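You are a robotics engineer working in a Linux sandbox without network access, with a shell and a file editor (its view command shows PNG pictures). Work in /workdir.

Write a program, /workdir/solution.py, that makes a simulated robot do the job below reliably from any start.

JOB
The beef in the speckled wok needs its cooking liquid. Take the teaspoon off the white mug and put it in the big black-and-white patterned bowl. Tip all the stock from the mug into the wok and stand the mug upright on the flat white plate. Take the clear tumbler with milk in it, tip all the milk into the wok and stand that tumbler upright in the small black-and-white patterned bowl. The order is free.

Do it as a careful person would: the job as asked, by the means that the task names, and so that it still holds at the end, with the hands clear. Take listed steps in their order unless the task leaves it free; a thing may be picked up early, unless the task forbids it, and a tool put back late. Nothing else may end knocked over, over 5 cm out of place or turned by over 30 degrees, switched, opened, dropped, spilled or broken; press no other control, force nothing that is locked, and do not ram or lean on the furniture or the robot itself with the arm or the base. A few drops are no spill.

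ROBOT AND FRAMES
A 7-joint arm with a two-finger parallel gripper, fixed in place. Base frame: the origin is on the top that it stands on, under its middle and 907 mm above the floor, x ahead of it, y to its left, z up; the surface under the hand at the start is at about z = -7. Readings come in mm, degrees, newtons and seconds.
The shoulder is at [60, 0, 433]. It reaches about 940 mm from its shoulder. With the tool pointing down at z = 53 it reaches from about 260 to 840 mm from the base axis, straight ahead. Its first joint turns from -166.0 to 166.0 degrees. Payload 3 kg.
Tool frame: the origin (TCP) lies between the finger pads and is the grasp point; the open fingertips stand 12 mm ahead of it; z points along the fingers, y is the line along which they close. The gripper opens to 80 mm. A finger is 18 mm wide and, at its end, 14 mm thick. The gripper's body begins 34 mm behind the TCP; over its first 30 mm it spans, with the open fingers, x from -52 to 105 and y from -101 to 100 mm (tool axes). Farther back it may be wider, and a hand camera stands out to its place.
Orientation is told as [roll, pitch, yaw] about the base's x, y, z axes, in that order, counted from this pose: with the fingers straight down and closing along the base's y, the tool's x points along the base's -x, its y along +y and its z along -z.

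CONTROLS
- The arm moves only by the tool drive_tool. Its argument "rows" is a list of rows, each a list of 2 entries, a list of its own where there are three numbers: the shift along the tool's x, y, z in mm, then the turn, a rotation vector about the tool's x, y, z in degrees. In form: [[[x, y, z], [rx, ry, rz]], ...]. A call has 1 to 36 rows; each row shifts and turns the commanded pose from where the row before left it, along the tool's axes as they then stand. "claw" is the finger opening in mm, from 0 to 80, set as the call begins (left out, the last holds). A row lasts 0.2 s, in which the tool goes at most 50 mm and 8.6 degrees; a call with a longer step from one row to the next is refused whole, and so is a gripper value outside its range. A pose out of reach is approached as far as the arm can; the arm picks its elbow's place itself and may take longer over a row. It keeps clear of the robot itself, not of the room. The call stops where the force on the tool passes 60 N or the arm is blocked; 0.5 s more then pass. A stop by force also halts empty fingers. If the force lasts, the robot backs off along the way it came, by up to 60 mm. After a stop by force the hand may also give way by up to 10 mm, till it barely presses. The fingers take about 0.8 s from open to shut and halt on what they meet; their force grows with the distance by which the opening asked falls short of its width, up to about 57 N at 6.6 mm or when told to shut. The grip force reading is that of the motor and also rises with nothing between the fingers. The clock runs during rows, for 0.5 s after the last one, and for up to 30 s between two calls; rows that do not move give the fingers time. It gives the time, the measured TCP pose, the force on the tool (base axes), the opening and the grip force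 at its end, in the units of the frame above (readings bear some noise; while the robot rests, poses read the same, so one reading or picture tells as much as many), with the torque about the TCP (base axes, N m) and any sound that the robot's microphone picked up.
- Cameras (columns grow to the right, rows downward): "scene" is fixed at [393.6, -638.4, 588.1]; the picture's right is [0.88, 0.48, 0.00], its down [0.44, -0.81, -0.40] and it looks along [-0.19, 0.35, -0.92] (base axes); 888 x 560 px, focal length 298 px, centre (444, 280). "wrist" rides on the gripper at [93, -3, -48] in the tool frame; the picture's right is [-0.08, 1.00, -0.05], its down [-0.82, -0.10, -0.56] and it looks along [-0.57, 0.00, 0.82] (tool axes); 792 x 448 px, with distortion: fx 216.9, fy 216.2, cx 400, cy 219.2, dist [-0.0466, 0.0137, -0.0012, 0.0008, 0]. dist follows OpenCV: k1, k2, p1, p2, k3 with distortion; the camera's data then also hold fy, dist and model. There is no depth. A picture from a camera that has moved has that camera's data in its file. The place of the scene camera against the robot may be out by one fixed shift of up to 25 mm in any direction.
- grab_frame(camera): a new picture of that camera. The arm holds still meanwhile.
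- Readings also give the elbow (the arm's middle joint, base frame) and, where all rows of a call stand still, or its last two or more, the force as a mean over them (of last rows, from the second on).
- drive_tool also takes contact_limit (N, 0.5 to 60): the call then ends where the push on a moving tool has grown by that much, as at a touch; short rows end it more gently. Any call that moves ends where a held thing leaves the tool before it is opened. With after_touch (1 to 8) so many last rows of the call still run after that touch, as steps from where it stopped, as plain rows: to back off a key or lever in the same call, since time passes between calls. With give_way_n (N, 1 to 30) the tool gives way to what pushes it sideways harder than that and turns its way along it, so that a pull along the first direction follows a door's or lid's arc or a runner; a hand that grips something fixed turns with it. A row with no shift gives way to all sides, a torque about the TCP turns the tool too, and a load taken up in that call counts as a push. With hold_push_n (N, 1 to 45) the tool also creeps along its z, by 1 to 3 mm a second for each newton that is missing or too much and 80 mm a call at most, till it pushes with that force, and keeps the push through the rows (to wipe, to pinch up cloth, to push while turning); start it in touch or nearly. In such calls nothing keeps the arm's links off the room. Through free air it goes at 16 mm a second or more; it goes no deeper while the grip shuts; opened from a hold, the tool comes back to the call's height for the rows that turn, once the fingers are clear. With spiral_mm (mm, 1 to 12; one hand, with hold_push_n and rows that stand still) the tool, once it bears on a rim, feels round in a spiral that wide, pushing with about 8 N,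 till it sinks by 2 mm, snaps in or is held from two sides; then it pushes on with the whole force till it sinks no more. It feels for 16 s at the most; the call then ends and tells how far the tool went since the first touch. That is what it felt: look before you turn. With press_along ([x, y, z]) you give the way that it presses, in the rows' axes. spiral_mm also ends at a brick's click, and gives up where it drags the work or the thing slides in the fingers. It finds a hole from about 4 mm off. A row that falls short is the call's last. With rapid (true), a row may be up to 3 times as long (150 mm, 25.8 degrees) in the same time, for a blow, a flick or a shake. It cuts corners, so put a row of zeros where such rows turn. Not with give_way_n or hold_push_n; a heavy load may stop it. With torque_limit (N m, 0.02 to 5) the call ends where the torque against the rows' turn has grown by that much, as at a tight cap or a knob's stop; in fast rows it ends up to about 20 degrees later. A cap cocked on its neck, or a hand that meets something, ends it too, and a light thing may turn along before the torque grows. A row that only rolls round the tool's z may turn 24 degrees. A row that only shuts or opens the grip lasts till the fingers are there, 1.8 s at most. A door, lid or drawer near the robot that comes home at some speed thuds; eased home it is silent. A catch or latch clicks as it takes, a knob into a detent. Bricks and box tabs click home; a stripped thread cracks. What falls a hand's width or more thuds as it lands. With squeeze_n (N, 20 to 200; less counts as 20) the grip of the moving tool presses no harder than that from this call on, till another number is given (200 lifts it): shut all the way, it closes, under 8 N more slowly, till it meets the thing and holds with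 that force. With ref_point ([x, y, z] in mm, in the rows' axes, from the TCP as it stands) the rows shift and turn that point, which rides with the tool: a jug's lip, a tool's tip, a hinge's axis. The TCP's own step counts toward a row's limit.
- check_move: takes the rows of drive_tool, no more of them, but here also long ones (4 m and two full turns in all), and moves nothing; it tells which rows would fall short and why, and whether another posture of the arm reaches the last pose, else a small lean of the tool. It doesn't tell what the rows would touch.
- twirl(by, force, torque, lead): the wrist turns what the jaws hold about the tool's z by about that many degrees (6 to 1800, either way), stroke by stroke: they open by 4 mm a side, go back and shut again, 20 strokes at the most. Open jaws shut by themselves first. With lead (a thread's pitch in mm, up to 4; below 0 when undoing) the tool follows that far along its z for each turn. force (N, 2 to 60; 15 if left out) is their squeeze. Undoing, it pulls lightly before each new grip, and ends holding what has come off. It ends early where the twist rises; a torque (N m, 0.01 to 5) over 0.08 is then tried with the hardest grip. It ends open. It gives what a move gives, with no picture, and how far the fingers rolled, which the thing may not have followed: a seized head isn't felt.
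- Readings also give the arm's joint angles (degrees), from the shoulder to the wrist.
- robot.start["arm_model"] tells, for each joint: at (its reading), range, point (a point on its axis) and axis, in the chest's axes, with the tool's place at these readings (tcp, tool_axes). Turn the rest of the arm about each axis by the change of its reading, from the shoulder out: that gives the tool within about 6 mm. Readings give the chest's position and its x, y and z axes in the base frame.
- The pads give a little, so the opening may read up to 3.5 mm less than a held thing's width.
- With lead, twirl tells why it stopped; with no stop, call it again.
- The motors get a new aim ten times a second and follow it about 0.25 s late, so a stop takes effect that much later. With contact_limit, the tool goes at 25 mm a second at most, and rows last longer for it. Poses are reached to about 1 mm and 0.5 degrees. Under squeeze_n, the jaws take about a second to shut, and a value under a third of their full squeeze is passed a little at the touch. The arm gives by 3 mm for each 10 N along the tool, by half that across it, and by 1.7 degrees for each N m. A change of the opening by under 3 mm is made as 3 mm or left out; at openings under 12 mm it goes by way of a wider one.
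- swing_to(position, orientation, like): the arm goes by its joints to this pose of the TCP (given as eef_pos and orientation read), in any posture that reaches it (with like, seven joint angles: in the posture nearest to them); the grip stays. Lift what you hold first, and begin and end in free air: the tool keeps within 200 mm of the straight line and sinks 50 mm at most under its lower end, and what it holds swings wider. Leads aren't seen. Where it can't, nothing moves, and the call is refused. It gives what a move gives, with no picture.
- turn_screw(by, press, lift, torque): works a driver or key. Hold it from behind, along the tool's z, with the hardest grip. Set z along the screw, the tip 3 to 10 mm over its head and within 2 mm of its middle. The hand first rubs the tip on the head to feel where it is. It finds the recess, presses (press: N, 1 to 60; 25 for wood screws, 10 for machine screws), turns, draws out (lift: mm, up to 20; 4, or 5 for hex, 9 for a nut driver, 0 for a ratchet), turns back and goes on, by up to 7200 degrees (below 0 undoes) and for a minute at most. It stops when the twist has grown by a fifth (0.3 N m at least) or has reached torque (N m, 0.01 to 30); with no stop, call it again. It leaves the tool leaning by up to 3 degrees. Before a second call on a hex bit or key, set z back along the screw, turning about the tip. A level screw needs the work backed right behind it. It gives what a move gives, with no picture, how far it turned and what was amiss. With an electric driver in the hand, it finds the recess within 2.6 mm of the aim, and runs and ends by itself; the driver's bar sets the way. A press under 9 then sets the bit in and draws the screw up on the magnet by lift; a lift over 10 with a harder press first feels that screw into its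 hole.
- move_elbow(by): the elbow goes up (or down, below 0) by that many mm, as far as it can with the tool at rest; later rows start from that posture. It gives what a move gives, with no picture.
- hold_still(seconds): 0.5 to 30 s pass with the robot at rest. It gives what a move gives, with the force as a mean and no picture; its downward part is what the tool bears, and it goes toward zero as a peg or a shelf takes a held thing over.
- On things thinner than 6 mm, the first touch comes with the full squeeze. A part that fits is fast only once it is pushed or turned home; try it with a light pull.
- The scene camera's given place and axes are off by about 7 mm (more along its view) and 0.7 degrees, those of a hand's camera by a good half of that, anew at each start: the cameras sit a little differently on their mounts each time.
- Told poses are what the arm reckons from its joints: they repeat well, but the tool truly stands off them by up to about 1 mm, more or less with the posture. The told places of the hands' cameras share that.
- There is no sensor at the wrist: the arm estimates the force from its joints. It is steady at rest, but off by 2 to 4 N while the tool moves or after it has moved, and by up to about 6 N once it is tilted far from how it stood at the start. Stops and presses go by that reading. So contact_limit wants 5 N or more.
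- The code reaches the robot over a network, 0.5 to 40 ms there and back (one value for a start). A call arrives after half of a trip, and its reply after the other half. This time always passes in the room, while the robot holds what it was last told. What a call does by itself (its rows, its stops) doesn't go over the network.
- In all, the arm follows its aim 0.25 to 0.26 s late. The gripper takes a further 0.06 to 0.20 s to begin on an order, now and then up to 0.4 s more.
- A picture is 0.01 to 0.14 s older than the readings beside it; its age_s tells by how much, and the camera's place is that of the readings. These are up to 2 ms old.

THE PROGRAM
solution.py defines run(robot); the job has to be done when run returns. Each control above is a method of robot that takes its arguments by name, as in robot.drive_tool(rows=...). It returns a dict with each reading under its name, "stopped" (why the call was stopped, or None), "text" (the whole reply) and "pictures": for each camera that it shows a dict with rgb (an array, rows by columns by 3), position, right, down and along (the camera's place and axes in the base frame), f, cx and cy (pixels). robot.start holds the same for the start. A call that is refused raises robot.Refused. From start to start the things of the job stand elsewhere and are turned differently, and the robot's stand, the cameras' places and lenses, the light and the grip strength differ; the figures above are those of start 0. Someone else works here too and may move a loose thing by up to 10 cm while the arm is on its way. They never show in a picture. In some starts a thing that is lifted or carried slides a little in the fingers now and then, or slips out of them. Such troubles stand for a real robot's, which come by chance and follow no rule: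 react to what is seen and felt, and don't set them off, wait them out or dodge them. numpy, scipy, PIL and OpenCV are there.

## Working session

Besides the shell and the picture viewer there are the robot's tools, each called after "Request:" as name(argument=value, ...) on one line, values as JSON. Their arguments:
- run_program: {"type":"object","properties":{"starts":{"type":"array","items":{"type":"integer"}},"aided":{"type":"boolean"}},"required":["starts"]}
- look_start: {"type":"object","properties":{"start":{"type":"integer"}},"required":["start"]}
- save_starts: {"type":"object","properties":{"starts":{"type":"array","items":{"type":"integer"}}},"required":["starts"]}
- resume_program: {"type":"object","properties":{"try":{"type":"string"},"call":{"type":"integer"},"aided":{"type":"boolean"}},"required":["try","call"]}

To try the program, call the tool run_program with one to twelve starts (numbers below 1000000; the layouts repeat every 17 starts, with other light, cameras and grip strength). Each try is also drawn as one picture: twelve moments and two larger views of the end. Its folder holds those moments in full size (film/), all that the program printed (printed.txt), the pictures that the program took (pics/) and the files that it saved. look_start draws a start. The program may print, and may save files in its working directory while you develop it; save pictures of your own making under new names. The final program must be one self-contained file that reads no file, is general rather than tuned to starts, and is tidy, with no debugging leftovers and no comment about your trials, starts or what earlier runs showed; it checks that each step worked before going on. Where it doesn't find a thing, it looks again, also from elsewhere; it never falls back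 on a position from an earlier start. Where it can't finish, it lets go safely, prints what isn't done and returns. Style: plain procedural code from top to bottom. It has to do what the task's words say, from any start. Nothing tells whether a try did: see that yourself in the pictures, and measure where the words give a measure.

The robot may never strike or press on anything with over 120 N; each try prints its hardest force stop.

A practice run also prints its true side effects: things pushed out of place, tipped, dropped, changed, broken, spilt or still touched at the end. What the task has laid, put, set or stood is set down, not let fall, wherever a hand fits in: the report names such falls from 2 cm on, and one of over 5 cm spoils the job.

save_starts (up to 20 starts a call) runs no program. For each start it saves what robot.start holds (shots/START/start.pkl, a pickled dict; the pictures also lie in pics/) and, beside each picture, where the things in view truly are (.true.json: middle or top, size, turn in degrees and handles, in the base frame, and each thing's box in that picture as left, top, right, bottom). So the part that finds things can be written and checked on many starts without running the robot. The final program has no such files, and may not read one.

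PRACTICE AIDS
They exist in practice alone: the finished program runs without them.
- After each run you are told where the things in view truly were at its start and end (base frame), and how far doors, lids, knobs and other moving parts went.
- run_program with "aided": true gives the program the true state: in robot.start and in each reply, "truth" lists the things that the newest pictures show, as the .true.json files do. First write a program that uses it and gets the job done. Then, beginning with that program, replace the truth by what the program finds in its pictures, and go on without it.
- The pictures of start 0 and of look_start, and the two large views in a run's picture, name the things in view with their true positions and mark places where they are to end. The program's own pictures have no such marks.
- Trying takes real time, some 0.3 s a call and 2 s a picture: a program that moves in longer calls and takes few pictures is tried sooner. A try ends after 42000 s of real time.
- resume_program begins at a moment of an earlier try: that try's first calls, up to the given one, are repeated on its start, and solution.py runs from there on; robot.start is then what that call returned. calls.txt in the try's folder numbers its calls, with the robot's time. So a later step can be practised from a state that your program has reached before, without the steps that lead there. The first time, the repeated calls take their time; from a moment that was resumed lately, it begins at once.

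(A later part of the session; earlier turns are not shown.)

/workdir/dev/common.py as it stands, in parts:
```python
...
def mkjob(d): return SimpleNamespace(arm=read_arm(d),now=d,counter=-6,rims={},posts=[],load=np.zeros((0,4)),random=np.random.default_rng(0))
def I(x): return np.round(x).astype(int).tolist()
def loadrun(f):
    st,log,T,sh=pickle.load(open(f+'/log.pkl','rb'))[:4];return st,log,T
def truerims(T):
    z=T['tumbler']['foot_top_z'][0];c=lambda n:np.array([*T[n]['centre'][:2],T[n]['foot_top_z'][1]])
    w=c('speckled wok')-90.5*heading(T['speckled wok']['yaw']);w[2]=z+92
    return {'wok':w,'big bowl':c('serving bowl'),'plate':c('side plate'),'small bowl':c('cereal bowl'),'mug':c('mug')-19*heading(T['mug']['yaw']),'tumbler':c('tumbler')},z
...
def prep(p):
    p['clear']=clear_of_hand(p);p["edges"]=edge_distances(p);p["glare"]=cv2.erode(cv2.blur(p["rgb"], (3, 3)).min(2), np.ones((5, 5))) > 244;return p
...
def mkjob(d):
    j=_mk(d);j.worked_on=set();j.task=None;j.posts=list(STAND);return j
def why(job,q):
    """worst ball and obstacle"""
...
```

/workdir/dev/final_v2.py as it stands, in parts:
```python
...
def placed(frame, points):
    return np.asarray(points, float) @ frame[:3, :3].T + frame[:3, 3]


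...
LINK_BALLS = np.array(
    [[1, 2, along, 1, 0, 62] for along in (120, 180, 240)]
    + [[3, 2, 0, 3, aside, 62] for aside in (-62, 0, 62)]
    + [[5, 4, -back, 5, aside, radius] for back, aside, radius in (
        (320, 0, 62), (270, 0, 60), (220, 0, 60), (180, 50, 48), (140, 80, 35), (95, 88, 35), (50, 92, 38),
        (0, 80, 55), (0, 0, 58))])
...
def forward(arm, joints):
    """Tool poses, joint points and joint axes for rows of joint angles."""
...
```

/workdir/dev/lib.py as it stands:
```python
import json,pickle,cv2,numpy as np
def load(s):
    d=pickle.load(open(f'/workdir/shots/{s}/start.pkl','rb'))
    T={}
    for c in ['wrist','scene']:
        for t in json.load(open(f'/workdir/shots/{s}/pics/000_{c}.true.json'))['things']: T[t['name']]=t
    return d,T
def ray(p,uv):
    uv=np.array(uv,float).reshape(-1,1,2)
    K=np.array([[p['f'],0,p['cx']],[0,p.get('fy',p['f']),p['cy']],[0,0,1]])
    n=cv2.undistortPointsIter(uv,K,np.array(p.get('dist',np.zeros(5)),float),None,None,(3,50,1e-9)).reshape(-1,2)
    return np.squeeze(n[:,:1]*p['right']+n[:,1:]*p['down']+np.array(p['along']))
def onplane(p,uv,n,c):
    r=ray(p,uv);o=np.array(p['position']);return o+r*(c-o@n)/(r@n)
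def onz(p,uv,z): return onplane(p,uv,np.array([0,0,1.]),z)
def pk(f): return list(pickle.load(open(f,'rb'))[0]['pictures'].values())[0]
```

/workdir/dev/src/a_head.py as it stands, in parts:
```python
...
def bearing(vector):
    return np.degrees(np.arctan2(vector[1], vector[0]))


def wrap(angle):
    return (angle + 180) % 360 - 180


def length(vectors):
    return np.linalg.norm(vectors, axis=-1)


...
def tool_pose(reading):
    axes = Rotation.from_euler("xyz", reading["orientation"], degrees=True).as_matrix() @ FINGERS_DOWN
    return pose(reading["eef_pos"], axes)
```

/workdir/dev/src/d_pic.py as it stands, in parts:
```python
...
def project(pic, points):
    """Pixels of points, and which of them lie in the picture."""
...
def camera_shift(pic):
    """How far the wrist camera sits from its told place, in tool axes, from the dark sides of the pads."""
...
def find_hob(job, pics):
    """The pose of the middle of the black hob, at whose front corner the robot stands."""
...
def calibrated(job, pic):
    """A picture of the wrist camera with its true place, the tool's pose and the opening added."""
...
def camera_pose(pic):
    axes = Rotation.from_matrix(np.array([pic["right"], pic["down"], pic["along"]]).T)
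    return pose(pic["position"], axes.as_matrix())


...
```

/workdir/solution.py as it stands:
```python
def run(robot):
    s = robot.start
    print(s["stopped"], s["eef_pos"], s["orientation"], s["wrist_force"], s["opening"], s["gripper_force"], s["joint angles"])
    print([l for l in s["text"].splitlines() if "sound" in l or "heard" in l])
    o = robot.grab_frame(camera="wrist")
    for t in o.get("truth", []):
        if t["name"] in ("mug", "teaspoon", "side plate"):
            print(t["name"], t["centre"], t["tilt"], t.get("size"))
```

```bash
cd /workdir; cp dev/final_v2.py solution.py; ls runs | tail -3; python - <<'E'
import cv2,numpy as np,glob
a=cv2.imread('/workdir/runs/045_start112/film.png')[600:]
b=cv2.imread('/workdir/runs/046_start118/film.png')[600:]
cv2.imwrite('/workdir/dev/o.png',np.vstack([a,b]))
E
cat dev/src/b_arm.py
```

```text
044_start116
045_start112
046_start118
# ---------------------------------------------------------------- models of the arm and the room

# Balls that cover the links: a joint, two steps from it as (joint whose axis gives the way, length), radius.
LINK_BALLS = np.array(
    [[1, 2, along, 1, 0, 62] for along in (120, 180, 240)]
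    + [[3, 2, 0, 3, aside, 62] for aside in (-62, 0, 62)]
    + [[5, 4, -back, 5, aside, radius] for back, aside, radius in (
        (320, 0, 62), (270, 0, 60), (220, 0, 60), (180, 50, 48), (140, 80, 35), (95, 88, 35), (50, 92, 38),
        (0, 80, 55), (0, 0, 58))])
# Balls that cover the hand and a shut finger, in tool axes: x, y, z, radius.
HAND_BALLS = np.vstack([
    grid([-12, 12], np.linspace(-94, 94, 7), [-43], [9]), grid([0], [-70, -35, 0, 35, 70], [-80], [33]),
    grid([-34], [0], [-65, -95], [20]), grid([0], [-75, 75], [-125], [32]),
    grid([0], [0], [-130, -180, -240], [50]), [[100, 0, -60, 30]]])
FINGER_BALLS = np.array([[0, 7, 0, 14], [0, 22, -24, 14]])
# Balls that cover what is carried, in its own axes.
SPOON_BALLS = grid(range(-60, 61, 15), [0], [5], [11])
CUP_BALLS = grid([-15, 15], [-15, 15], [-20, -55], [22])

# The room in the hob's axes (x along the counter, y towards its front): two corners, distance to keep.
ROOM = np.array([
    [-305, -400, 745, 305, 282, 1500, 55],      # cooker hood
    [-3000, -900, -50, 3000, -245, 2000, 30],   # wall
    [465, -400, 290, 1300, -105, 600, 30],      # shelf
    [-3000, -900, -100, 3000, 560, 0, 0],       # counter
    [-90, 70, 0, 125, 270, 112, 5],             # handle of the wok
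    [410, -400, 0, 1300, -50, 280, 5],          # tall bottles along the wall
    [525, -400, 0, 1300, 25, 185, 0],           # bottles and jars before them
    [675, -400, 0, 1300, 280, 150, 5],          # measuring jug
    [-3000, -900, 0, -500, 900, 330, 20]], float)  # whatever stands behind the robot
# The robot's foot plate, column and mast, as upright posts in the base frame: top, radius.
STAND = [((-20, 0, 130), 270), ((60, 0, 330), 120), ((-185, 150, 1500), 45)]
REACH = 920  # from the shoulder, along the counter
LEAST_EASE = -22  # how far a move may eat into the distances to keep


def read_arm(start):
    model, origin, axes = start["arm_model"], np.array(start["chest position"]), np.array(start["chest axes"])
    low, high = np.array(model["range"], float).T
    low[3] = max(low[3], 27)  # the arm is straight here
    joint_axes = np.array(model["axis"]) @ axes
    return SimpleNamespace(
        at=np.array(model["at"]), low=low, high=high, points=np.array(model["point"]) @ axes + origin,
        axes=joint_axes / length(joint_axes)[:, None],
        tool=pose(np.array(model["tcp"]) @ axes + origin, (np.array(model["tool_axes"]) @ axes).T))


def forward(arm, joints):
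    """Tool poses, joint points and joint axes for rows of joint angles."""
    frames = np.tile(np.eye(4), (len(joints), 1, 1))
    rotation, shift = frames[:, :3, :3], frames[:, :3, 3]
    points, axes = [], []
    for point, axis, angle in zip(arm.points, arm.axes, np.radians(joints - arm.at).T[:, :, None, None]):
        points.append(rotation @ point + shift)
        axes.append(rotation @ axis)
        cross = np.cross(np.eye(3), axis)
        rotation[:] = rotation @ (np.eye(3) + np.sin(angle) * cross + (1 - np.cos(angle)) * (cross @ cross))
        shift[:] = points[-1] - rotation @ point
    return frames @ arm.tool, np.stack(points, 1), np.stack(axes, 1)


def solve(arm, goals, joints, rounds):
    """Move rows of joint angles to tool poses by the least joint motion, as the arm does; also give the miss."""
    for _ in range(rounds):
        tool, points, axes = forward(arm, joints)
        twist = Rotation.from_matrix(goals[..., :3, :3] @ tool[:, :3, :3].transpose(0, 2, 1)).as_rotvec()
        error = np.hstack([(goals[..., :3, 3] - tool[:, :3, 3]) / 300, twist])
        if length(error).max() < 1e-3:
            break
        effect = np.concatenate([np.cross(axes, tool[:, None, :3, 3] - points) / 300, axes], 2)
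        normal = effect.transpose(0, 2, 1) @ effect + 1e-3 * np.eye(6)
        step = np.degrees(effect @ np.linalg.solve(normal, error[..., None]))[..., 0]
        step *= 20 / np.maximum(np.abs(step).max(1, keepdims=True), 20)
        joints = np.clip(joints + step, arm.low, arm.high)
    return joints, 300 * length(error)


def clearance(job, joints, swinging=False):
    """Room to spare around each ball of the arm, beyond the distances to keep, for rows of joint angles."""
    tool, points, axes = forward(job.arm, joints)
    joint, first, along, second, aside, radii = LINK_BALLS.T
    berth, ignored = (22, set()) if swinging else (2, job.worked_on)
    finger = FINGER_BALLS + [0, max(job.now["opening"] / 2, 13), 0, 0]
    hand = np.vstack([HAND_BALLS, finger, finger * [1, -1, 1, 1]])
    if job.load:
        balls = CUP_BALLS if job.load.name in CUPS else SPOON_BALLS
        hand = np.vstack([hand, np.c_[placed(np.linalg.inv(job.load.grip), balls[:, :3]), balls[:, 3] + berth]])
        ignored = ignored | {job.load.name}
    centres = np.concatenate([
        points[:, joint] + axes[:, first] * along[:, None] + axes[:, second] * aside[:, None],
        hand[:, :3] @ tool[:, :3, :3].transpose(0, 2, 1) + tool[:, None, :3, 3]], 1)
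    local = placed(np.linalg.inv(job.hob), centres)
    outside = [(np.maximum(box[:3] - local, local - box[3:6]), box[6]) for box in ROOM]
    for top, radius in [(rim.centre + UP * berth, rim.radius + berth) for name, rim in job.rims.items()
                        if name not in ignored] + job.posts:
        offset = centres - top
        outside.append((np.stack([length(offset[..., :2]) - radius, offset[..., 2]], -1), 0))
    gaps = np.min([length(np.maximum(by, 0)) + np.minimum(by.max(-1), 0) - keep for by, keep in outside], 0)
    return gaps - np.r_[radii, hand[:, 3]]


def ease(job, joints):
    """How comfortable postures are: below 0 they come too near an obstacle or the end of a joint."""
    to_end = np.minimum(joints - job.arm.low, job.arm.high - joints).min(1)
    if job.task in CUPS.keys() - job.emptied:
        to_end = np.minimum(to_end, -joints[:, 2] / 2)  # pouring wants the elbow out to the left
    spare = np.stack([clearance(job, joints).min(1), 2 * (to_end - 7)])
    return np.minimum(spare, 0).sum(0) + np.clip(spare, 0, 25).min(0)


def between(first, second, share):
    """Poses part of the way along the straight lines between rows of poses."""
    twist = Rotation.from_matrix(second[:, :3, :3] @ first[:, :3, :3].transpose(0, 2, 1)).as_rotvec()
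    result = first + (second - first) * share
    result[:, :3, :3] = Rotation.from_rotvec(twist * share).as_matrix() @ first[:, :3, :3]
    return result


def steps_between(first, second, shift, angle):
    """How many steps of at most this shift and angle lead from poses to others."""
    twist = Rotation.from_matrix(second[..., :3, :3] @ np.swapaxes(first[..., :3, :3], -1, -2)).magnitude()
    return 1 + int(max(np.max(np.degrees(twist)) / angle, np.max(length((second - first)[..., :3, 3])) / shift))


def rehearse(job, paths, joints):
    """The least ease met when each row of joint angles follows its path of tool poses."""
    least = np.full(len(joints), np.inf)
    for first, second in zip(paths.swapaxes(0, 1), paths.swapaxes(0, 1)[1:]):
        count = steps_between(first, second, 40, 12)
        for step in range(1, count + 1):
            moved, miss = solve(job.arm, between(first, second, step / count), joints, 4)
            whirl = np.maximum(np.abs(moved - joints).max(1) - 25, 0)
            joints = moved
            least = np.minimum(least, ease(job, joints) - 10 * np.maximum(miss - 1.5, 0) - whirl)
    return least


def postures(job, goal):
    """Distinct sets of joint angles that put the tool at a pose."""
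    side = bearing(goal[:3, 3] - job.arm.points[0])
    seeds = np.array([[side - 0.8 * swivel, 40, swivel, 110, forearm, 20, hand] for swivel, (forearm, hand)
                      in product(range(-90, 31, 10), ((-70, -110), (0, -170), (70, -200), (80, 80), (0, 0)))], float)
    joints, miss = solve(job.arm, goal, seeds, 40)
    joints = joints[miss < 0.5]
    return joints[np.unique(np.round(joints / 8), axis=0, return_index=True)[1]]


def swing_safety(job, starts, ends):
    """Least room to spare on swings between rows of joint angles; a part that starts too near has to draw away."""
    shares = np.linspace(0, 1, 17)[:, None, None] ** 1.3
    joints = starts + (ends - starts) * shares
    spare = clearance(job, joints.reshape(-1, 7), swinging=True).reshape(*joints.shape[:2], -1)
    owed = np.minimum(spare[0] + np.abs(joints - starts)[..., :4].max(2, keepdims=True), 0)
    track = forward(job.arm, joints.reshape(-1, 7))[0][:, :3, 3].reshape(len(shares), -1, 3)
    bulge = length(track - track[0] - (track[-1] - track[0]) * shares).max(0)
    sag = np.minimum(track[0, :, 2], track[-1, :, 2]) - track[..., 2].min(0)
    return np.min([(spare - owed)[1:].min((0, 2)), 150 - bulge, 35 - sag], 0)


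def cheapest_way(nodes, links, costs, first, last):
    """The nodes after the first on the cheapest way through a graph."""
    before = dijkstra(csr_matrix((costs, links), (len(nodes),) * 2), indices=first, return_predecessors=True)[1]
    way = []
    while last != first:
        way, last = [nodes[last]] + way, before[last]
    return way


def folded_way(job, start, end):
    """Postures with the elbow folded that lead round the hood from one posture towards another."""
    upper = grid(range(-152, 153, 8), range(-88, 89, 8), range(-152, 153, 8)) + job.random.uniform(-4, 4, 3)
    nodes = np.hstack([upper, np.tile(start[3:], (len(upper), 1))])
    nodes[:, 3] = job.random.uniform(159, 168)
    nodes[:, 5] = np.maximum(20 - upper[:, 1] * np.cos(np.radians(upper[:, 2])), -20)
    toll = 1 + np.exp(-np.clip(clearance(job, nodes, swinging=True).min(1), -150, 50) / 6)
    tree = cKDTree(upper)
    pairs = tree.query_pairs(14, output_type="ndarray")
    one, other = links = np.vstack([pairs, pairs[:, ::-1]]).T
    return cheapest_way(nodes, links, length(upper[one] - upper[other]) * toll[other],
                        *tree.query([start[:3], end[:3]])[1])


def route(job, end):
    """Joint angles to swing through on the way to a posture, and the room to spare on that way."""
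    start = np.array(job.now["joint angles"])
    enough = min(clearance(job, end[None], swinging=True).min(), 0) - 5
    best = ([end], swing_safety(job, start[None], end)[0])
    if best[1] < enough:
        stops = start + (end - start) * job.random.uniform(0.1, 0.9, (900, 1))
        stops += job.random.normal(size=stops.shape) * job.random.uniform(3, 13, (900, 1)) * [2, 1.4, 2, 1.4, 1.5, 1, 2]
        stops = np.clip(stops, job.arm.low + 10, job.arm.high - 14)
        stops = stops[np.argsort(-np.minimum(clearance(job, stops, swinging=True).min(1), 10), kind="stable")[:250]]
        safety = np.minimum(swing_safety(job, start[None], stops), swing_safety(job, stops, end))
        places = forward(job.arm, np.vstack([start, end, stops]))[0][:, :3, 3]
        detour = length(places[2:] - places[0]) + length(places[2:] - places[1])
        detour += length(stops - start) + length(stops - end)
        pick = np.argmax(np.minimum(safety, 5) - 0.03 * detour)
        best = max(best, ([stops[pick], end], safety[pick]), key=lambda way: way[1])
    if best[1] < enough:
        folded = folded_way(job, start, end)[::-2][::-1]
        unfolding = [np.r_[stop[:3], (stop[3:] + end[3:]) / 2] for stop in folded[-6:]]
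        nodes = np.array([start, *folded, *unfolding, end])
        one, other = links = np.triu_indices(len(nodes), 1)
        costs = 1 + (np.minimum(swing_safety(job, nodes[one], nodes[other]), 0) / 8) ** 2
        stops = cheapest_way(nodes, links, costs, 0, len(nodes) - 1)
        safety = swing_safety(job, np.array([start] + stops[:-1]), np.array(stops)).min()
        best = max(best, (stops, safety), key=lambda way: way[1])
    return best


def way_out(job):
    """A posture close by that takes every part of the arm that is near the hood straight away from it."""
    start = np.array([job.now["joint angles"]])
    steps = job.random.normal(size=(3000, 7)) * [1, 1, 1, 1, 0, 0, 0]
    steps *= 25 / length(steps)[:, None]
    steps = steps[((start + steps > job.arm.low + 10) & (start + steps < job.arm.high - 12)).all(1)]
    before = clearance(job, start)
    gains = [((clearance(job, start + steps * share) - before) / share + 2 * np.maximum(before, 0)).min(1)
             for share in (0.1, 1)]
    heights = forward(job.arm, start + steps)[0][:, 2, 3]
    return (start + steps)[np.argmax(np.min(gains + [heights - 220], 0))]
```

View /workdir/dev/o.png

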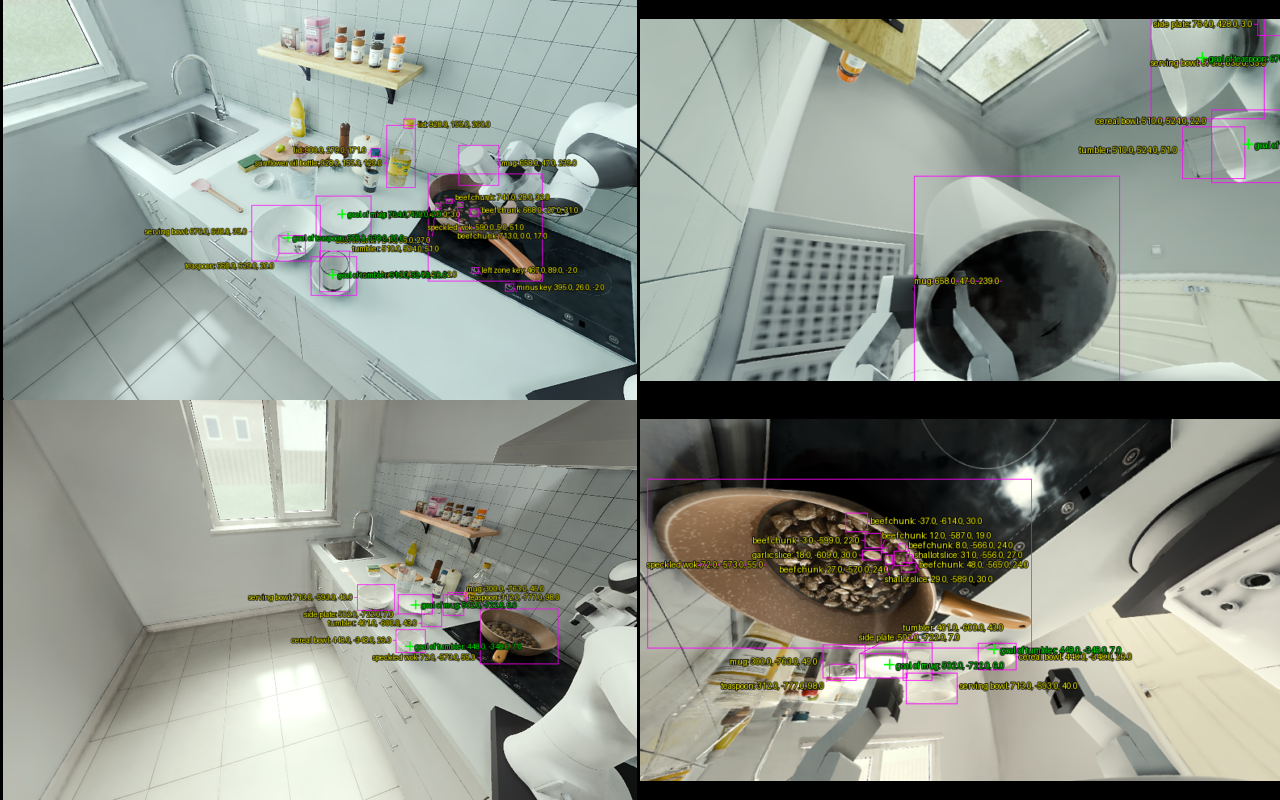

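```bash
cd /workdir/dev; cat common.py; cat fake.py; grep -h "blocked" ../runs/0[2-4]*/trace.txt | cut -c1-230 | tail -20; grep -c REFUSED ../runs/0[2-4]*/trace.txt | grep -v ':0'
```

```text
from lib import *
import glob,time,sys,os
exec(compile(''.join(open(f).read() for f in sorted(glob.glob('/workdir/dev/src/*.py'))),'/workdir/solution.py','exec'))
np.set_printoptions(precision=0,suppress=True,linewidth=220)
def mkjob(d): return SimpleNamespace(arm=read_arm(d),now=d,counter=-6,rims={},posts=[],load=np.zeros((0,4)),random=np.random.default_rng(0))
def I(x): return np.round(x).astype(int).tolist()
def loadrun(f):
    st,log,T,sh=pickle.load(open(f+'/log.pkl','rb'))[:4];return st,log,T
def truerims(T):
    z=T['tumbler']['foot_top_z'][0];c=lambda n:np.array([*T[n]['centre'][:2],T[n]['foot_top_z'][1]])
    w=c('speckled wok')-90.5*heading(T['speckled wok']['yaw']);w[2]=z+92
    return {'wok':w,'big bowl':c('serving bowl'),'plate':c('side plate'),'small bowl':c('cereal bowl'),'mug':c('mug')-19*heading(T['mug']['yaw']),'tumbler':c('tumbler')},z
def sheet(ims,c,f='/workdir/dev/o.png'):
    ims=list(ims)
    while len(ims)%c: ims.append(0*ims[0])
    cv2.imwrite(f,np.vstack([np.hstack(ims[i:i+c]) for i in range(0,len(ims),c)])[:,:,::-1])
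def label(im,t):
    im=np.ascontiguousarray(im);cv2.putText(im,str(t),(4,18),0,.6,(255,0,0),2);return im
def rect(p,c,half,cell,R=np.eye(3)):
    n=int(2*half/cell);g=(np.arange(n)-(n-1)/2)*cell
    return sample(p,p['rgb'],(grid(-g,-g,[0])@R.T+c).reshape(n,n,3))[0]
def prep(p):
    p['clear']=clear_of_hand(p);p["edges"]=edge_distances(p);p["glare"]=cv2.erode(cv2.blur(p["rgb"], (3, 3)).min(2), np.ones((5, 5))) > 244;return p
def TRACE(*a): print(*a)
_mk=mkjob
def mkjob(d):
    j=_mk(d);j.worked_on=set();j.task=None;j.posts=list(STAND);return j
def why(job,q):
    """worst ball and obstacle"""
    global ROOM
    c=clearance(job,q[None])[0];b=c.argmin();nl=len(LINK_BALLS)
    ball='L%d'%b if b<nl else 'H%s'%I(HAND_BALLS[b-nl][:3])
    tool,points,axes=forward(job.arm,q[None])
    if b<nl: j,f,a,s,d,r=LINK_BALLS[b];p=points[0,j]+axes[0,f]*a+axes[0,s]*d
    else: p=placed(tool[0],HAND_BALLS[b-nl][:3])
    te=np.minimum(q-job.arm.low,job.arm.high-q)
    return 'clear %d %s at hob %s; j%d end %d'%(c[b],ball,I(placed(np.linalg.inv(job.hob),p)),te.argmin()+1,te.min())
def explain(job,path,q):
    print('  begin',I(q),why(job,q));q=q[None]
    for k,(a,b) in enumerate(zip(path,path[1:])):
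        n=steps_between(a,b,40,12);w=[]
        for i in range(1,n+1):
            q2,m=solve(job.arm,between(a[None],b[None],i/n),q,4);w.append((ease(job,q2)[0]-10*max(m[0]-1.5,0),why(job,q2[0]),m[0],np.abs(q2-q).max()));q=q2
        e=min(w);print('  ->%d'%(k+1),I(q[0]),'ease %d %s miss %.1f whirl %d'%(*e[:3],max(x[3] for x in w)))
def truejob(sn):
    d,T=load(sn);R,z=truerims(T);job=mkjob(d);job.hob=np.load('/workdir/dev/hobs.npy')[sn];job.counter=job.hob[2,3]=z;job.load=None;job.emptied=set()
    job.rims={n:SimpleNamespace(centre=c.copy(),radius=VESSELS[n].radius) for n,c in R.items()};return job,T
import common
from common import *
G=vars(common)
H=np.load('/workdir/dev/hobs.npy')
class Fake:
    class Refused(Exception): pass
    def __init__(s,d): s.start=d;s.arm=read_arm(d);s.q=np.array(d['joint angles']);s.cmd=forward(s.arm,s.q[None])[0][0];s.low=99;s.t=0;s.log=[];s.miss=0
    def read(s,stop=None):
        t=forward(s.arm,s.q[None])[0][0]
        return {'elbow':forward(s.arm,s.q[None])[1][0,3],'chest position':[0,0,433],'eef_pos':t[:3,3],'orientation':Rotation.from_matrix(t[:3,:3]@FINGERS_DOWN).as_euler('xyz',degrees=True),'joint angles':s.q.copy(),'opening':5,'gripper_force':40,'stopped':stop,'wrist_force':[0,0,0]}
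    def drive_tool(s,rows,**k):
        for sh,r in rows:
            s.cmd=s.cmd@pose(sh,turn(r,1));q,m=solve(s.arm,s.cmd,s.q[None],8);s.q=q[0];s.miss=max(s.miss,m[0]);s.t+=.2
        return s.read('touch' if k.get('contact_limit')==6 else None)
    def swing_to(s,position,orientation,like):
        s.log.append('S%d'%np.abs(s.q-like).max()+(str(I(s.q))+str(I(like)) if os.environ.get('V') else ''));s.q=np.array(like);s.cmd=forward(s.arm,s.q[None])[0][0];return s.read()
    def move_elbow(s,by):
        z=lambda q:forward(s.arm,q[None])[1][0,3,2];goal=z(s.q)+by;d=np.sign(by)*np.sign(s.q[2])
        for i in range(200):
            q=solve(s.arm,s.cmd,(s.q+d*np.array([1,.7,-1,0,.7,0,0]))[None],20)[0][0]
            if abs(z(q)-goal)>=abs(z(s.q)-goal): break
            s.q=q
        s.log.append('E%d/%d'%(by,z(s.q)-goal));return s.read()
    def hold_still(s,seconds): return s.read()
def trial(sn,moved=None,seed=0):
    d,T=load(sn);R,z=truerims(T);rb=Fake(d);rng=np.random.default_rng(seed)
    def get_clear(job):
        job.hob=H[sn].copy();job.hob[2,3]=job.counter=z;job.now=rb.read();G['swing_straight'](job,way_out(job))
    def survey(job):
        job.posts=STAND+[(placed(job.hob,[400,200,130]),420)];P=lookouts(job,0);begin_best(job,[P]);move(job,P[1:],45);job.posts=STAND
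        job.rims={n:SimpleNamespace(centre=c.copy(),radius=VESSELS[n].radius) for n,c in R.items()};job.handle=T['mug']['yaw'];rb.log=[x for x in rb.log if rb.log[-1][0]=='!']
    def TRACE(*a):
        if a[0]=='TROUBLE': rb.log.append('!!'+str(a[1]));raise Trouble('')
        if a[0]=='best': rb.log.append('%d:e%d%s'%(a[1],a[5],'c%d'%a[7] if a[7] else ''))
    G.update(get_clear=get_clear,survey=survey,look=lambda job:None,drift_of=lambda *a:0,TRACE=TRACE,look_at_load=lambda j:None,find_rim=lambda *a,**k:True,search=lambda j,p,s,f,*a:(f[0],1,1),
      find_spoon=lambda j,p:pose([*T['teaspoon']['centre'][:2],R['mug'][2]],turn(UP,T['teaspoon']['yaw']+180)))
    for f in('take_spoon','take_cup','pour','stand_cup'):
        if '_'+f not in G: G['_'+f]=G[f]
        G[f]=(lambda f:lambda *a:(rb.log.append('|'+f[:2]),G['_'+f](*a))[1])(f)
    t=time.time()
    try: G['run'](rb)
    except Trouble as e: rb.log.append('!!'+str(e))
    print(sn,' '.join(rb.log),'miss %.1f'%rb.miss,'%ds'%(time.time()-t),flush=True)
if __name__=='__main__':
    for a in sys.argv[1:]: trial(int(a))
../runs/023_start33/trace.txt:1
../runs/024_start41/trace.txt:1
../runs/025_start49/trace.txt:2
../runs/026_start52/trace.txt:3
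../runs/034_start1016/trace.txt:1
../runs/034_start1051/trace.txt:1
../runs/034_start1068/trace.txt:1
../runs/042_start118/trace.txt:2
```

```bash
cd /workdir/dev; cmp ../solution.py final_v2.py && echo same; cat > t50.py <<'E'
from common import *
H=np.load('hobs.npy')
for run,sn,qs in (('042_start112',112,[[15.5, 66.7, -36.9, 106.7, 147.1, 136.7, -185.4]]),('042_start118',118,[[-3,-58,-99,126,-50,65,-76],[2.5, -39.3, -107.9, 128.0, -30.0, 53.2, -88.3]])):
    st,log,T=loadrun('/workdir/runs/'+run);job=mkjob(st);job.hob=H[sn%17];job.load=None;job.emptied=set()
    R,z=truerims(T);print('wok in hob',placed(np.linalg.inv(job.hob),R['wok']),'start q',st['joint angles'],job.arm.low,job.arm.high)
    for q in [st['joint angles']]+qs:
        q=np.array(q,float);print(why(job,q))
        tool,points,axes=forward(job.arm,q[None]);joint, first, along, second, aside, radii = LINK_BALLS.T
        c=points[0,joint]+axes[0,first]*along[:,None]+axes[0,second]*aside[:,None]
        print([I(x) for x in np.c_[placed(np.linalg.inv(job.hob),c),radii]])
        print(' in tool axes',[I(x) for x in np.c_[placed(np.linalg.inv(tool[0]),c),radii][6:]])
E
python t50.py
for f in 023_start33 024_start41 025_start49 026_start52 034_start1016 034_start1051 034_start1068 042_start118; do echo == $f; grep -B2 -A2 REFUSED ../runs/$f/trace.txt | grep -v TRUE | sed 's/  */ /g; s/F\[.*//' | cut -c1-150; done
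```

```text
same
wok in hob [176. -63. 102.] start q [-55.4, -37.8, 57.6, 154.2, 39.0, 55.3, -29.0] [-164.  -99. -164.   27. -164.  -33. -209.] [164.  99. 164. 174. 164. 179. 119.]
clear -13 L8 at hob [-90, 356, 675]; j4 end 19
[[-275, 426, 534, 62], [-270, 462, 581, 62], [-266, 499, 629, 62], [-233, 465, 748, 62], [-195, 501, 716, 62], [-157, 538, 684, 62], [-117, 434, 732, 62], [-103, 395, 704, 60], [-90, 356, 675, 60], [-32, 342, 653, 48], [7, 321, 630, 35], [27, 288, 604, 35], [43, 255, 579, 38], [45, 212, 550, 55], [-30, 186, 550, 58]]
 in tool axes [[307, 170, -389, 62], [271, 150, -361, 60], [235, 130, -332, 60], [182, 158, -310, 48], [139, 168, -287, 35], [103, 158, -261, 35], [68, 143, -236, 38], [38, 113, -207, 55], [77, 43, -207, 58]]
clear 8 L13 at hob [-47, -152, 248]; j5 end 16
[[-186, 304, 486, 62], [-136, 279, 510, 62], [-87, 255, 534, 62], [-59, 130, 538, 62], [-23, 167, 503, 62], [12, 205, 469, 62], [28, 85, 465, 62], [17, 58, 424, 60], [6, 32, 383, 60], [-6, -31, 378, 48], [-16, -77, 362, 35], [-26, -108, 330, 35], [-36, -135, 295, 38], [-47, -152, 248, 55], [-43, -85, 203, 58]]
 in tool axes [[-306, -29, 26, 62], [-272, -26, -11, 60], [-238, -23, -47, 60], [-206, -70, -76, 48], [-176, -97, -105, 35], [-144, -102, -138, 35], [-113, -103, -171, 38], [-80, -88, -207, 55], [-88, -8, -207, 58]]
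wok in hob [121. -53. 106.] start q [-18.0, -43.8, -85.9, 130.1, -49.9, 64.7, -75.5] [-164.  -99. -164.   27. -164.  -33. -209.] [164.  99. 164. 174. 164. 179. 119.]
clear -11 L8 at hob [-343, 186, 649]; j4 end 43
[[-336, 463, 526, 62], [-375, 450, 569, 62], [-415, 437, 612, 62], [-476, 326, 628, 62], [-435, 344, 671, 62], [-394, 362, 714, 62], [-413, 244, 692, 62], [-378, 215, 671, 60], [-343, 186, 649, 60], [-284, 202, 632, 48], [-237, 202, 615, 35], [-200, 182, 596, 35], [-166, 160, 576, 38], [-139, 121, 555, 55], [-190, 60, 555, 58]]
 in tool axes [[94, 365, -344, 62], [83, 321, -322, 60], [72, 278, -301, 60], [14, 255, -284, 48], [-24, 228, -267, 35], [-42, 190, -248, 35], [-56, 152, -228, 38], [-55, 105, -207, 55], [22, 85, -207, 58]]
clear 26 L5 at hob [-410, 280, 647]; j2 end 41
[[-342, 433, 502, 62], [-385, 405, 534, 62], [-427, 377, 566, 62], [-475, 261, 543, 62], [-443, 270, 595, 62], [-410, 280, 647, 62], [-416, 169, 598, 62], [-377, 148, 577, 60], [-337, 126, 556, 60], [-277, 147, 552, 48], [-228, 153, 544, 35], [-187, 140, 527, 35], [-149, 123, 509, 38], [-116, 92, 485, 55], [-161, 30, 464, 58]]
 in tool axes [[91, 367, -342, 62], [80, 323, -321, 60], [69, 279, -300, 60], [12, 256, -283, 48], [-26, 228, -266, 35], [-43, 190, -247, 35], [-57, 152, -228, 38], [-56, 105, -207, 55], [21, 85, -207, 58]]
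clear -63 L5 at hob [-332, 304, 705]; j4 end 46
[[-316, 441, 532, 62], [-346, 417, 578, 62], [-376, 394, 625, 62], [-427, 277, 630, 62], [-380, 290, 667, 62], [-332, 304, 705, 62], [-351, 190, 668, 62], [-320, 167, 636, 60], [-289, 144, 605, 60], [-227, 156, 593, 48], [-180, 156, 576, 35], [-146, 140, 550, 35], [-115, 122, 523, 38], [-92, 92, 488, 55], [-151, 42, 466, 58]]
 in tool axes [[10, 344, -399, 62], [9, 304, -369, 60], [8, 264, -339, 60], [-43, 233, -315, 48], [-74, 202, -291, 35], [-83, 167, -264, 35], [-88, 131, -237, 38], [-77, 90, -207, 55], [3, 88, -207, 58]]
== 023_start33
 best 13 of 60 ease 2 cost 0 [ -34.7 61. -10. 75.4 -36.1 11.2 -121.2]
REFUSED swing_to it found no way there; nothing moved
39.9 drive rows=36 [ 616.3 -603.2 173.1] q[-41 59 -9 77 -12 13 -87] 
== 024_start41
 best 13 of 60 ease 1 cost 0 [ 1.3 62.4 -7.3 73.1 -40.8 12.3 -118.5]
REFUSED swing_to it found no way there; nothing moved
43.2 drive rows=25 [ 853.5 -212.3 212.3] q[ -6 56 -11 77 15 21 -28] 
== 025_start49
29.3 drive rows=2 [ 637.7 -419.1 157.3] q[ -78 62 36 102 -55 -8 -184] 
 best 0 of 1 ease 25 cost 0 [ 80. 46. -68.5 143.1 42.4 14. -139.5]
REFUSED swing_to it found no way there; nothing moved
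37.1 drive rows=22 [374.5 205.3 225.2] q[ -71 59 51 166 -61 -18 -178] 
REFUSED swing_to it found no way there; nothing moved
39.9 drive rows=11 [190.4 364.3 250.9] q[ -39 61 58 164 -70 -8 -171] 
44.9 swing [152.6 290.2 165.3] q[ 18 5 47 166 -70 16 -171] 
== 026_start52
34.3 drive rows=3 [752.6 138.1 150.7] q[ -38 68 44 101 -64 -2 -186] 
 best 0 of 1 ease 25 cost 0 [ 124.6 48.7 -67.1 139.7 42.7 16.4 -137.2]
REFUSED swing_to it found no way there; nothing moved
45.2 drive rows=33 [ 43.4 405. 334.1] q[ -26 80 63 159 -100 -6 -153] 
50.7 swing [-19.4 281. 165.1] q[ 55 3 44 166 -100 18 -154] 
--
77.7 drive rows=2 [750.4 137.7 149.7] q[ -37 67 43 101 -66 -2 -183] 
 best 0 of 1 ease 25 cost 0 [ 125.9 48.3 -67.3 140.7 43.7 15.7 -138.4]
REFUSED swing_to it found no way there; nothing moved
REFUSED swing_to it found no way there; nothing moved
87.7 swing [ 51.4 403.2 259.6] q[ -13 64 54 162 -70 -18 -178] 
89.3 swing [-110.7 333. 206.9] q[ 17 49 54 162 -71 -8 -179] 
== 034_start1016
 best 90 of 432 ease 2 cost 0 [ -44.3 63.4 -1.5 69.7 -46.9 15.7 -116.9]
REFUSED swing_to it found no way there; nothing moved
55.7 drive rows=33 [ 430.1 -746.7 198.6] q[-58 59 -7 72 -3 21 -49] 
== 034_start1051
51.3 swing [ 810.4 -278.7 235.5] q[-18 49 -3 82 43 25 -8] 
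REFUSED swing_to it found no way there; nothing moved
58.5 drive rows=33 [884.8 -69.9 155.3] q[ 0 63 -9 72 -36 12 -122] 
== 034_start1068
49.2 swing [ 789.8 -246.1 209.7] q[ -6 49 -16 86 32 30 -13] 
REFUSED swing_to it found no way there; nothing moved
54.1 drive rows=22 [883.8 -70.8 153. ] q[ 1 63 -10 73 -35 11 -122] 
== 042_start118
2.3 swing [ -54.1 -491.6 256.3] q[ -3 -58 -99 126 -50 65 -76] 
 best 0 of 1 ease 25 cost 0 [ 27.9 39.5 -62.5 139.8 23.5 8.2 -131.5]
REFUSED swing_to it found no way there; nothing moved
11.1 drive rows=24 [455.1 -87.3 316.4] q[ 47 -65 -101 167 -47 5 -77] 
REFUSED swing_to it found no way there; nothing moved
13.9 drive rows=11 [388.1 234.3 315.4] q[ 94 -65 -101 167 -46 5 -78] 
15.5 swing [289.1 260.1 233.6] q[110 -33 -86 167 -49 22 -76] 
```

```bash
cd /workdir/dev; cat lib.py | head -30; cat > t51.py <<'E'
from common import *
import common
common.TRACE=lambda *a:None
H=np.load('hobs.npy')
ref={}
for sn in range(17):
    d,T=load(sn)
    print(sn,{k:I(placed(np.linalg.inv(H[sn]),T[k]['centre'])[:2])+[int(wrap(T[k]['yaw']-bearing(H[sn][:3,0])))] for k in('left zone key','minus key','top hob unit pan drawer') if k in T},'wok',I(placed(np.linalg.inv(H[sn]),truerims(T)[0]['wok'])),'base',I(placed(np.linalg.inv(H[sn]),[0,0,0])))
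st,log,T=loadrun('/workdir/runs/042_start112')
print({k:(T[k]['centre'],T[k]['yaw']) for k in T if 'key' in k or 'drawer' in k})
print({k:I(placed(np.linalg.inv(H[112%17]),T[k]['centre'])[:2]) for k in T if 'key' in k or 'drawer' in k})
print(sorted(T))
E
python t51.py
```

```text
import json,pickle,cv2,numpy as np
def load(s):
    d=pickle.load(open(f'/workdir/shots/{s}/start.pkl','rb'))
    T={}
    for c in ['wrist','scene']:
        for t in json.load(open(f'/workdir/shots/{s}/pics/000_{c}.true.json'))['things']: T[t['name']]=t
    return d,T
def ray(p,uv):
    uv=np.array(uv,float).reshape(-1,1,2)
    K=np.array([[p['f'],0,p['cx']],[0,p.get('fy',p['f']),p['cy']],[0,0,1]])
    n=cv2.undistortPointsIter(uv,K,np.array(p.get('dist',np.zeros(5)),float),None,None,(3,50,1e-9)).reshape(-1,2)
    return np.squeeze(n[:,:1]*p['right']+n[:,1:]*p['down']+np.array(p['along']))
def onplane(p,uv,n,c):
    r=ray(p,uv);o=np.array(p['position']);return o+r*(c-o@n)/(r@n)
def onz(p,uv,z): return onplane(p,uv,np.array([0,0,1.]),z)
def pk(f): return list(pickle.load(open(f,'rb'))[0]['pictures'].values())[0]
0 {} wok [150, -50, 91] base [-323, 399, 6]
1 {} wok [162, -53, 89] base [-323, 417, 6]Traceback (most recent call last):
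  File "/workdir/dev/t51.py", line 8, in <module>
    print(sn,{k:I(placed(np.linalg.inv(H[sn]),T[k]['centre'])[:2])+[int(wrap(T[k]['yaw']-bearing(H[sn][:3,0])))] for k in('left zone key','minus key','top hob unit pan drawer') if k in T},'wok',I(placed(np.linalg.inv(H[sn]),truerims(T)[0]['wok'])),'base',I(placed(np.linalg.inv(H[sn]),[0,0,0])))
                                                                             ~~~~^^^^^^^
KeyError: 'yaw'
```

```bash
cd /workdir/dev; cat > t51.py <<'E'
from common import *
import common
from multiprocessing import Pool
common.TRACE=lambda *a:None
def one(f):
    st,log,T=loadrun(f)
    if not all(k in T for k in('left zone key','minus key','top hob unit pan drawer','tumbler')) or len(log)<3: return
    job=mkjob(st);pics=st['pictures']
    job.camera=np.linalg.inv(tool_pose(st))@camera_pose(pics['wrist']);job.camera_shift=np.zeros(3)
    job.camera_shift=camera_shift(calibrated(job,pics['wrist']))
    hp=[calibrated(job,pics['wrist']),pics['scene']]
    h=find_hob(job,hp+[prep(p) for p in log[:3]]);np.save(f+'/hob.npy',h)
    L=lambda p:I(placed(np.linalg.inv(h),p)[:2])
    return f.split('/')[-1],[L(T[k]['centre']) for k in('left zone key','minus key','top hob unit pan drawer')],'wok',L(truerims(T)[0]['wok']),'base',L([0,0,0])
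for r in Pool(6).map(one,sorted(glob.glob('/workdir/runs/04[02]_*')+glob.glob('/workdir/runs/03[34]_*'))):
    if r: print(*r)
E
timeout 550 python t51.py
```

```text
033_start1064 [[81, 151], [-15, 155], [125, 290]] wok [171, -63] base [-317, 411]
033_start1069 [[81, 157], [-14, 162], [127, 295]] wok [157, -45] base [-311, 423]
033_start59 [[87, 163], [-7, 174], [140, 299]] wok [124, -36] base [-293, 423]
034_start1016 [[86, 149], [-9, 149], [123, 290]] wok [156, -54] base [-323, 405]
034_start1019 [[87, 149], [-9, 148], [123, 290]] wok [146, -62] base [-323, 405]
034_start1051 [[64, 147], [-30, 146], [101, 288]] wok [158, -64] base [-317, 405]
034_start1053 [[87, 149], [-9, 148], [123, 290]] wok [146, -62] base [-323, 405]
034_start1068 [[78, 152], [-17, 153], [117, 293]] wok [167, -61] base [-299, 417]
040_start101 [[81, 155], [-15, 154], [117, 296]] wok [140, -56] base [-329, 411]
040_start1060 [[86, 148], [-9, 147], [123, 289]] wok [141, -49] base [-329, 423]
042_start112 [[76, 154], [-20, 153], [113, 295]] wok [178, -54] base [-335, 393]
042_start116 [[84, 152], [-11, 153], [123, 293]] wok [173, -61] base [-293, 417]
042_start118 [[75, 149], [-21, 148], [111, 290]] wok [134, -62] base [-335, 405]
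```

```bash
cd /workdir/dev; ls ../runs/045_start112/film ../runs/045_start112/pics ../runs/041_start112/film; cat > t52.py <<'E'
from common import *
f='/workdir/runs/042_start112';st,log,T=loadrun(f);job=mkjob(st);job.hob=np.load(f+'/hob.npy');job.load=None
L=lambda p:I(placed(np.linalg.inv(job.hob),p))
print('scene cam',L(st['pictures']['scene']['position']))
for k,t in T.items():
    p=L(t['centre']) if 'centre' in t else None
    if p is None or p[0]<330: print(k,p,t.get('size'))
q=np.array([15.5, 66.7, -36.9, 106.7, 147.1, 136.7, -185.4])
tool,points,axes=forward(job.arm,q[None]);joint, first, along, second, aside, radii = LINK_BALLS.T
c=points[0,joint]+axes[0,first]*along[:,None]+axes[0,second]*aside[:,None]
print([L(x) for x in c],why(job,q))
p=st['pictures']['scene'];im=p['rgb'].copy()
for x,r in zip(c,radii):
    uv=project(p,x[None])[0][0];cv2.circle(im,tuple(I(uv)),int(r*p['f']/length(x-p['position'])),(255,0,0),1)
g=cv2.imread(sorted(glob.glob('/workdir/runs/045_start112/film/*'))[-1])[:,:,::-1];g=cv2.resize(g,(int(g.shape[1]*im.shape[0]/g.shape[0]),im.shape[0]))
cv2.imwrite('o.png',np.hstack([im,g])[:,:,::-1])
E
python t52.py
```

```text
../runs/041_start112/film:
00_0s.png
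01_15s.png
02_37s.png
03_48s.png
04_60s.png
05_75s.png
06_93s.png
07_106s.png
08_119s.png
09_141s.png
10_166s.png
11_181s.png

../runs/045_start112/film:
00_0s.png
01_15s.png
02_30s.png
03_37s.png
04_48s.png
05_60s.png
06_75s.png
07_88s.png
08_99s.png
09_106s.png
10_119s.png
11_133s.png

../runs/045_start112/pics:
098_wrist.json
098_wrist.png
scene cam [144, 832, 762]
speckled wok [114, 10, 57] [469.0, 288.0, 106.0]
minus key [-20, 153, 4] None
plus key [-69, 154, 4] None
left zone key [76, 154, 4] None
beef chunk [267, -18, 33] [29.0, 21.0, 8.0]
garlic slice [224, -29, 31] [24.0, 15.0, 3.0]
shallot slice [224, -4, 31] [21.0, 8.0, 3.0]
right zone key [-164, 153, 4] None
top hob unit pan drawer [113, 295, -123] None
[[-190, 306, 486], [-141, 282, 510], [-91, 259, 534], [-60, 134, 538], [-25, 173, 503], [9, 211, 469], [27, 91, 465], [17, 65, 424], [6, 38, 383], [-4, -25, 378], [-14, -72, 362], [-23, -102, 330], [-33, -130, 295], [-43, -147, 248], [-41, -80, 203]] clear 13 L13 at hob [-43, -147, 248]; j5 end 16
```

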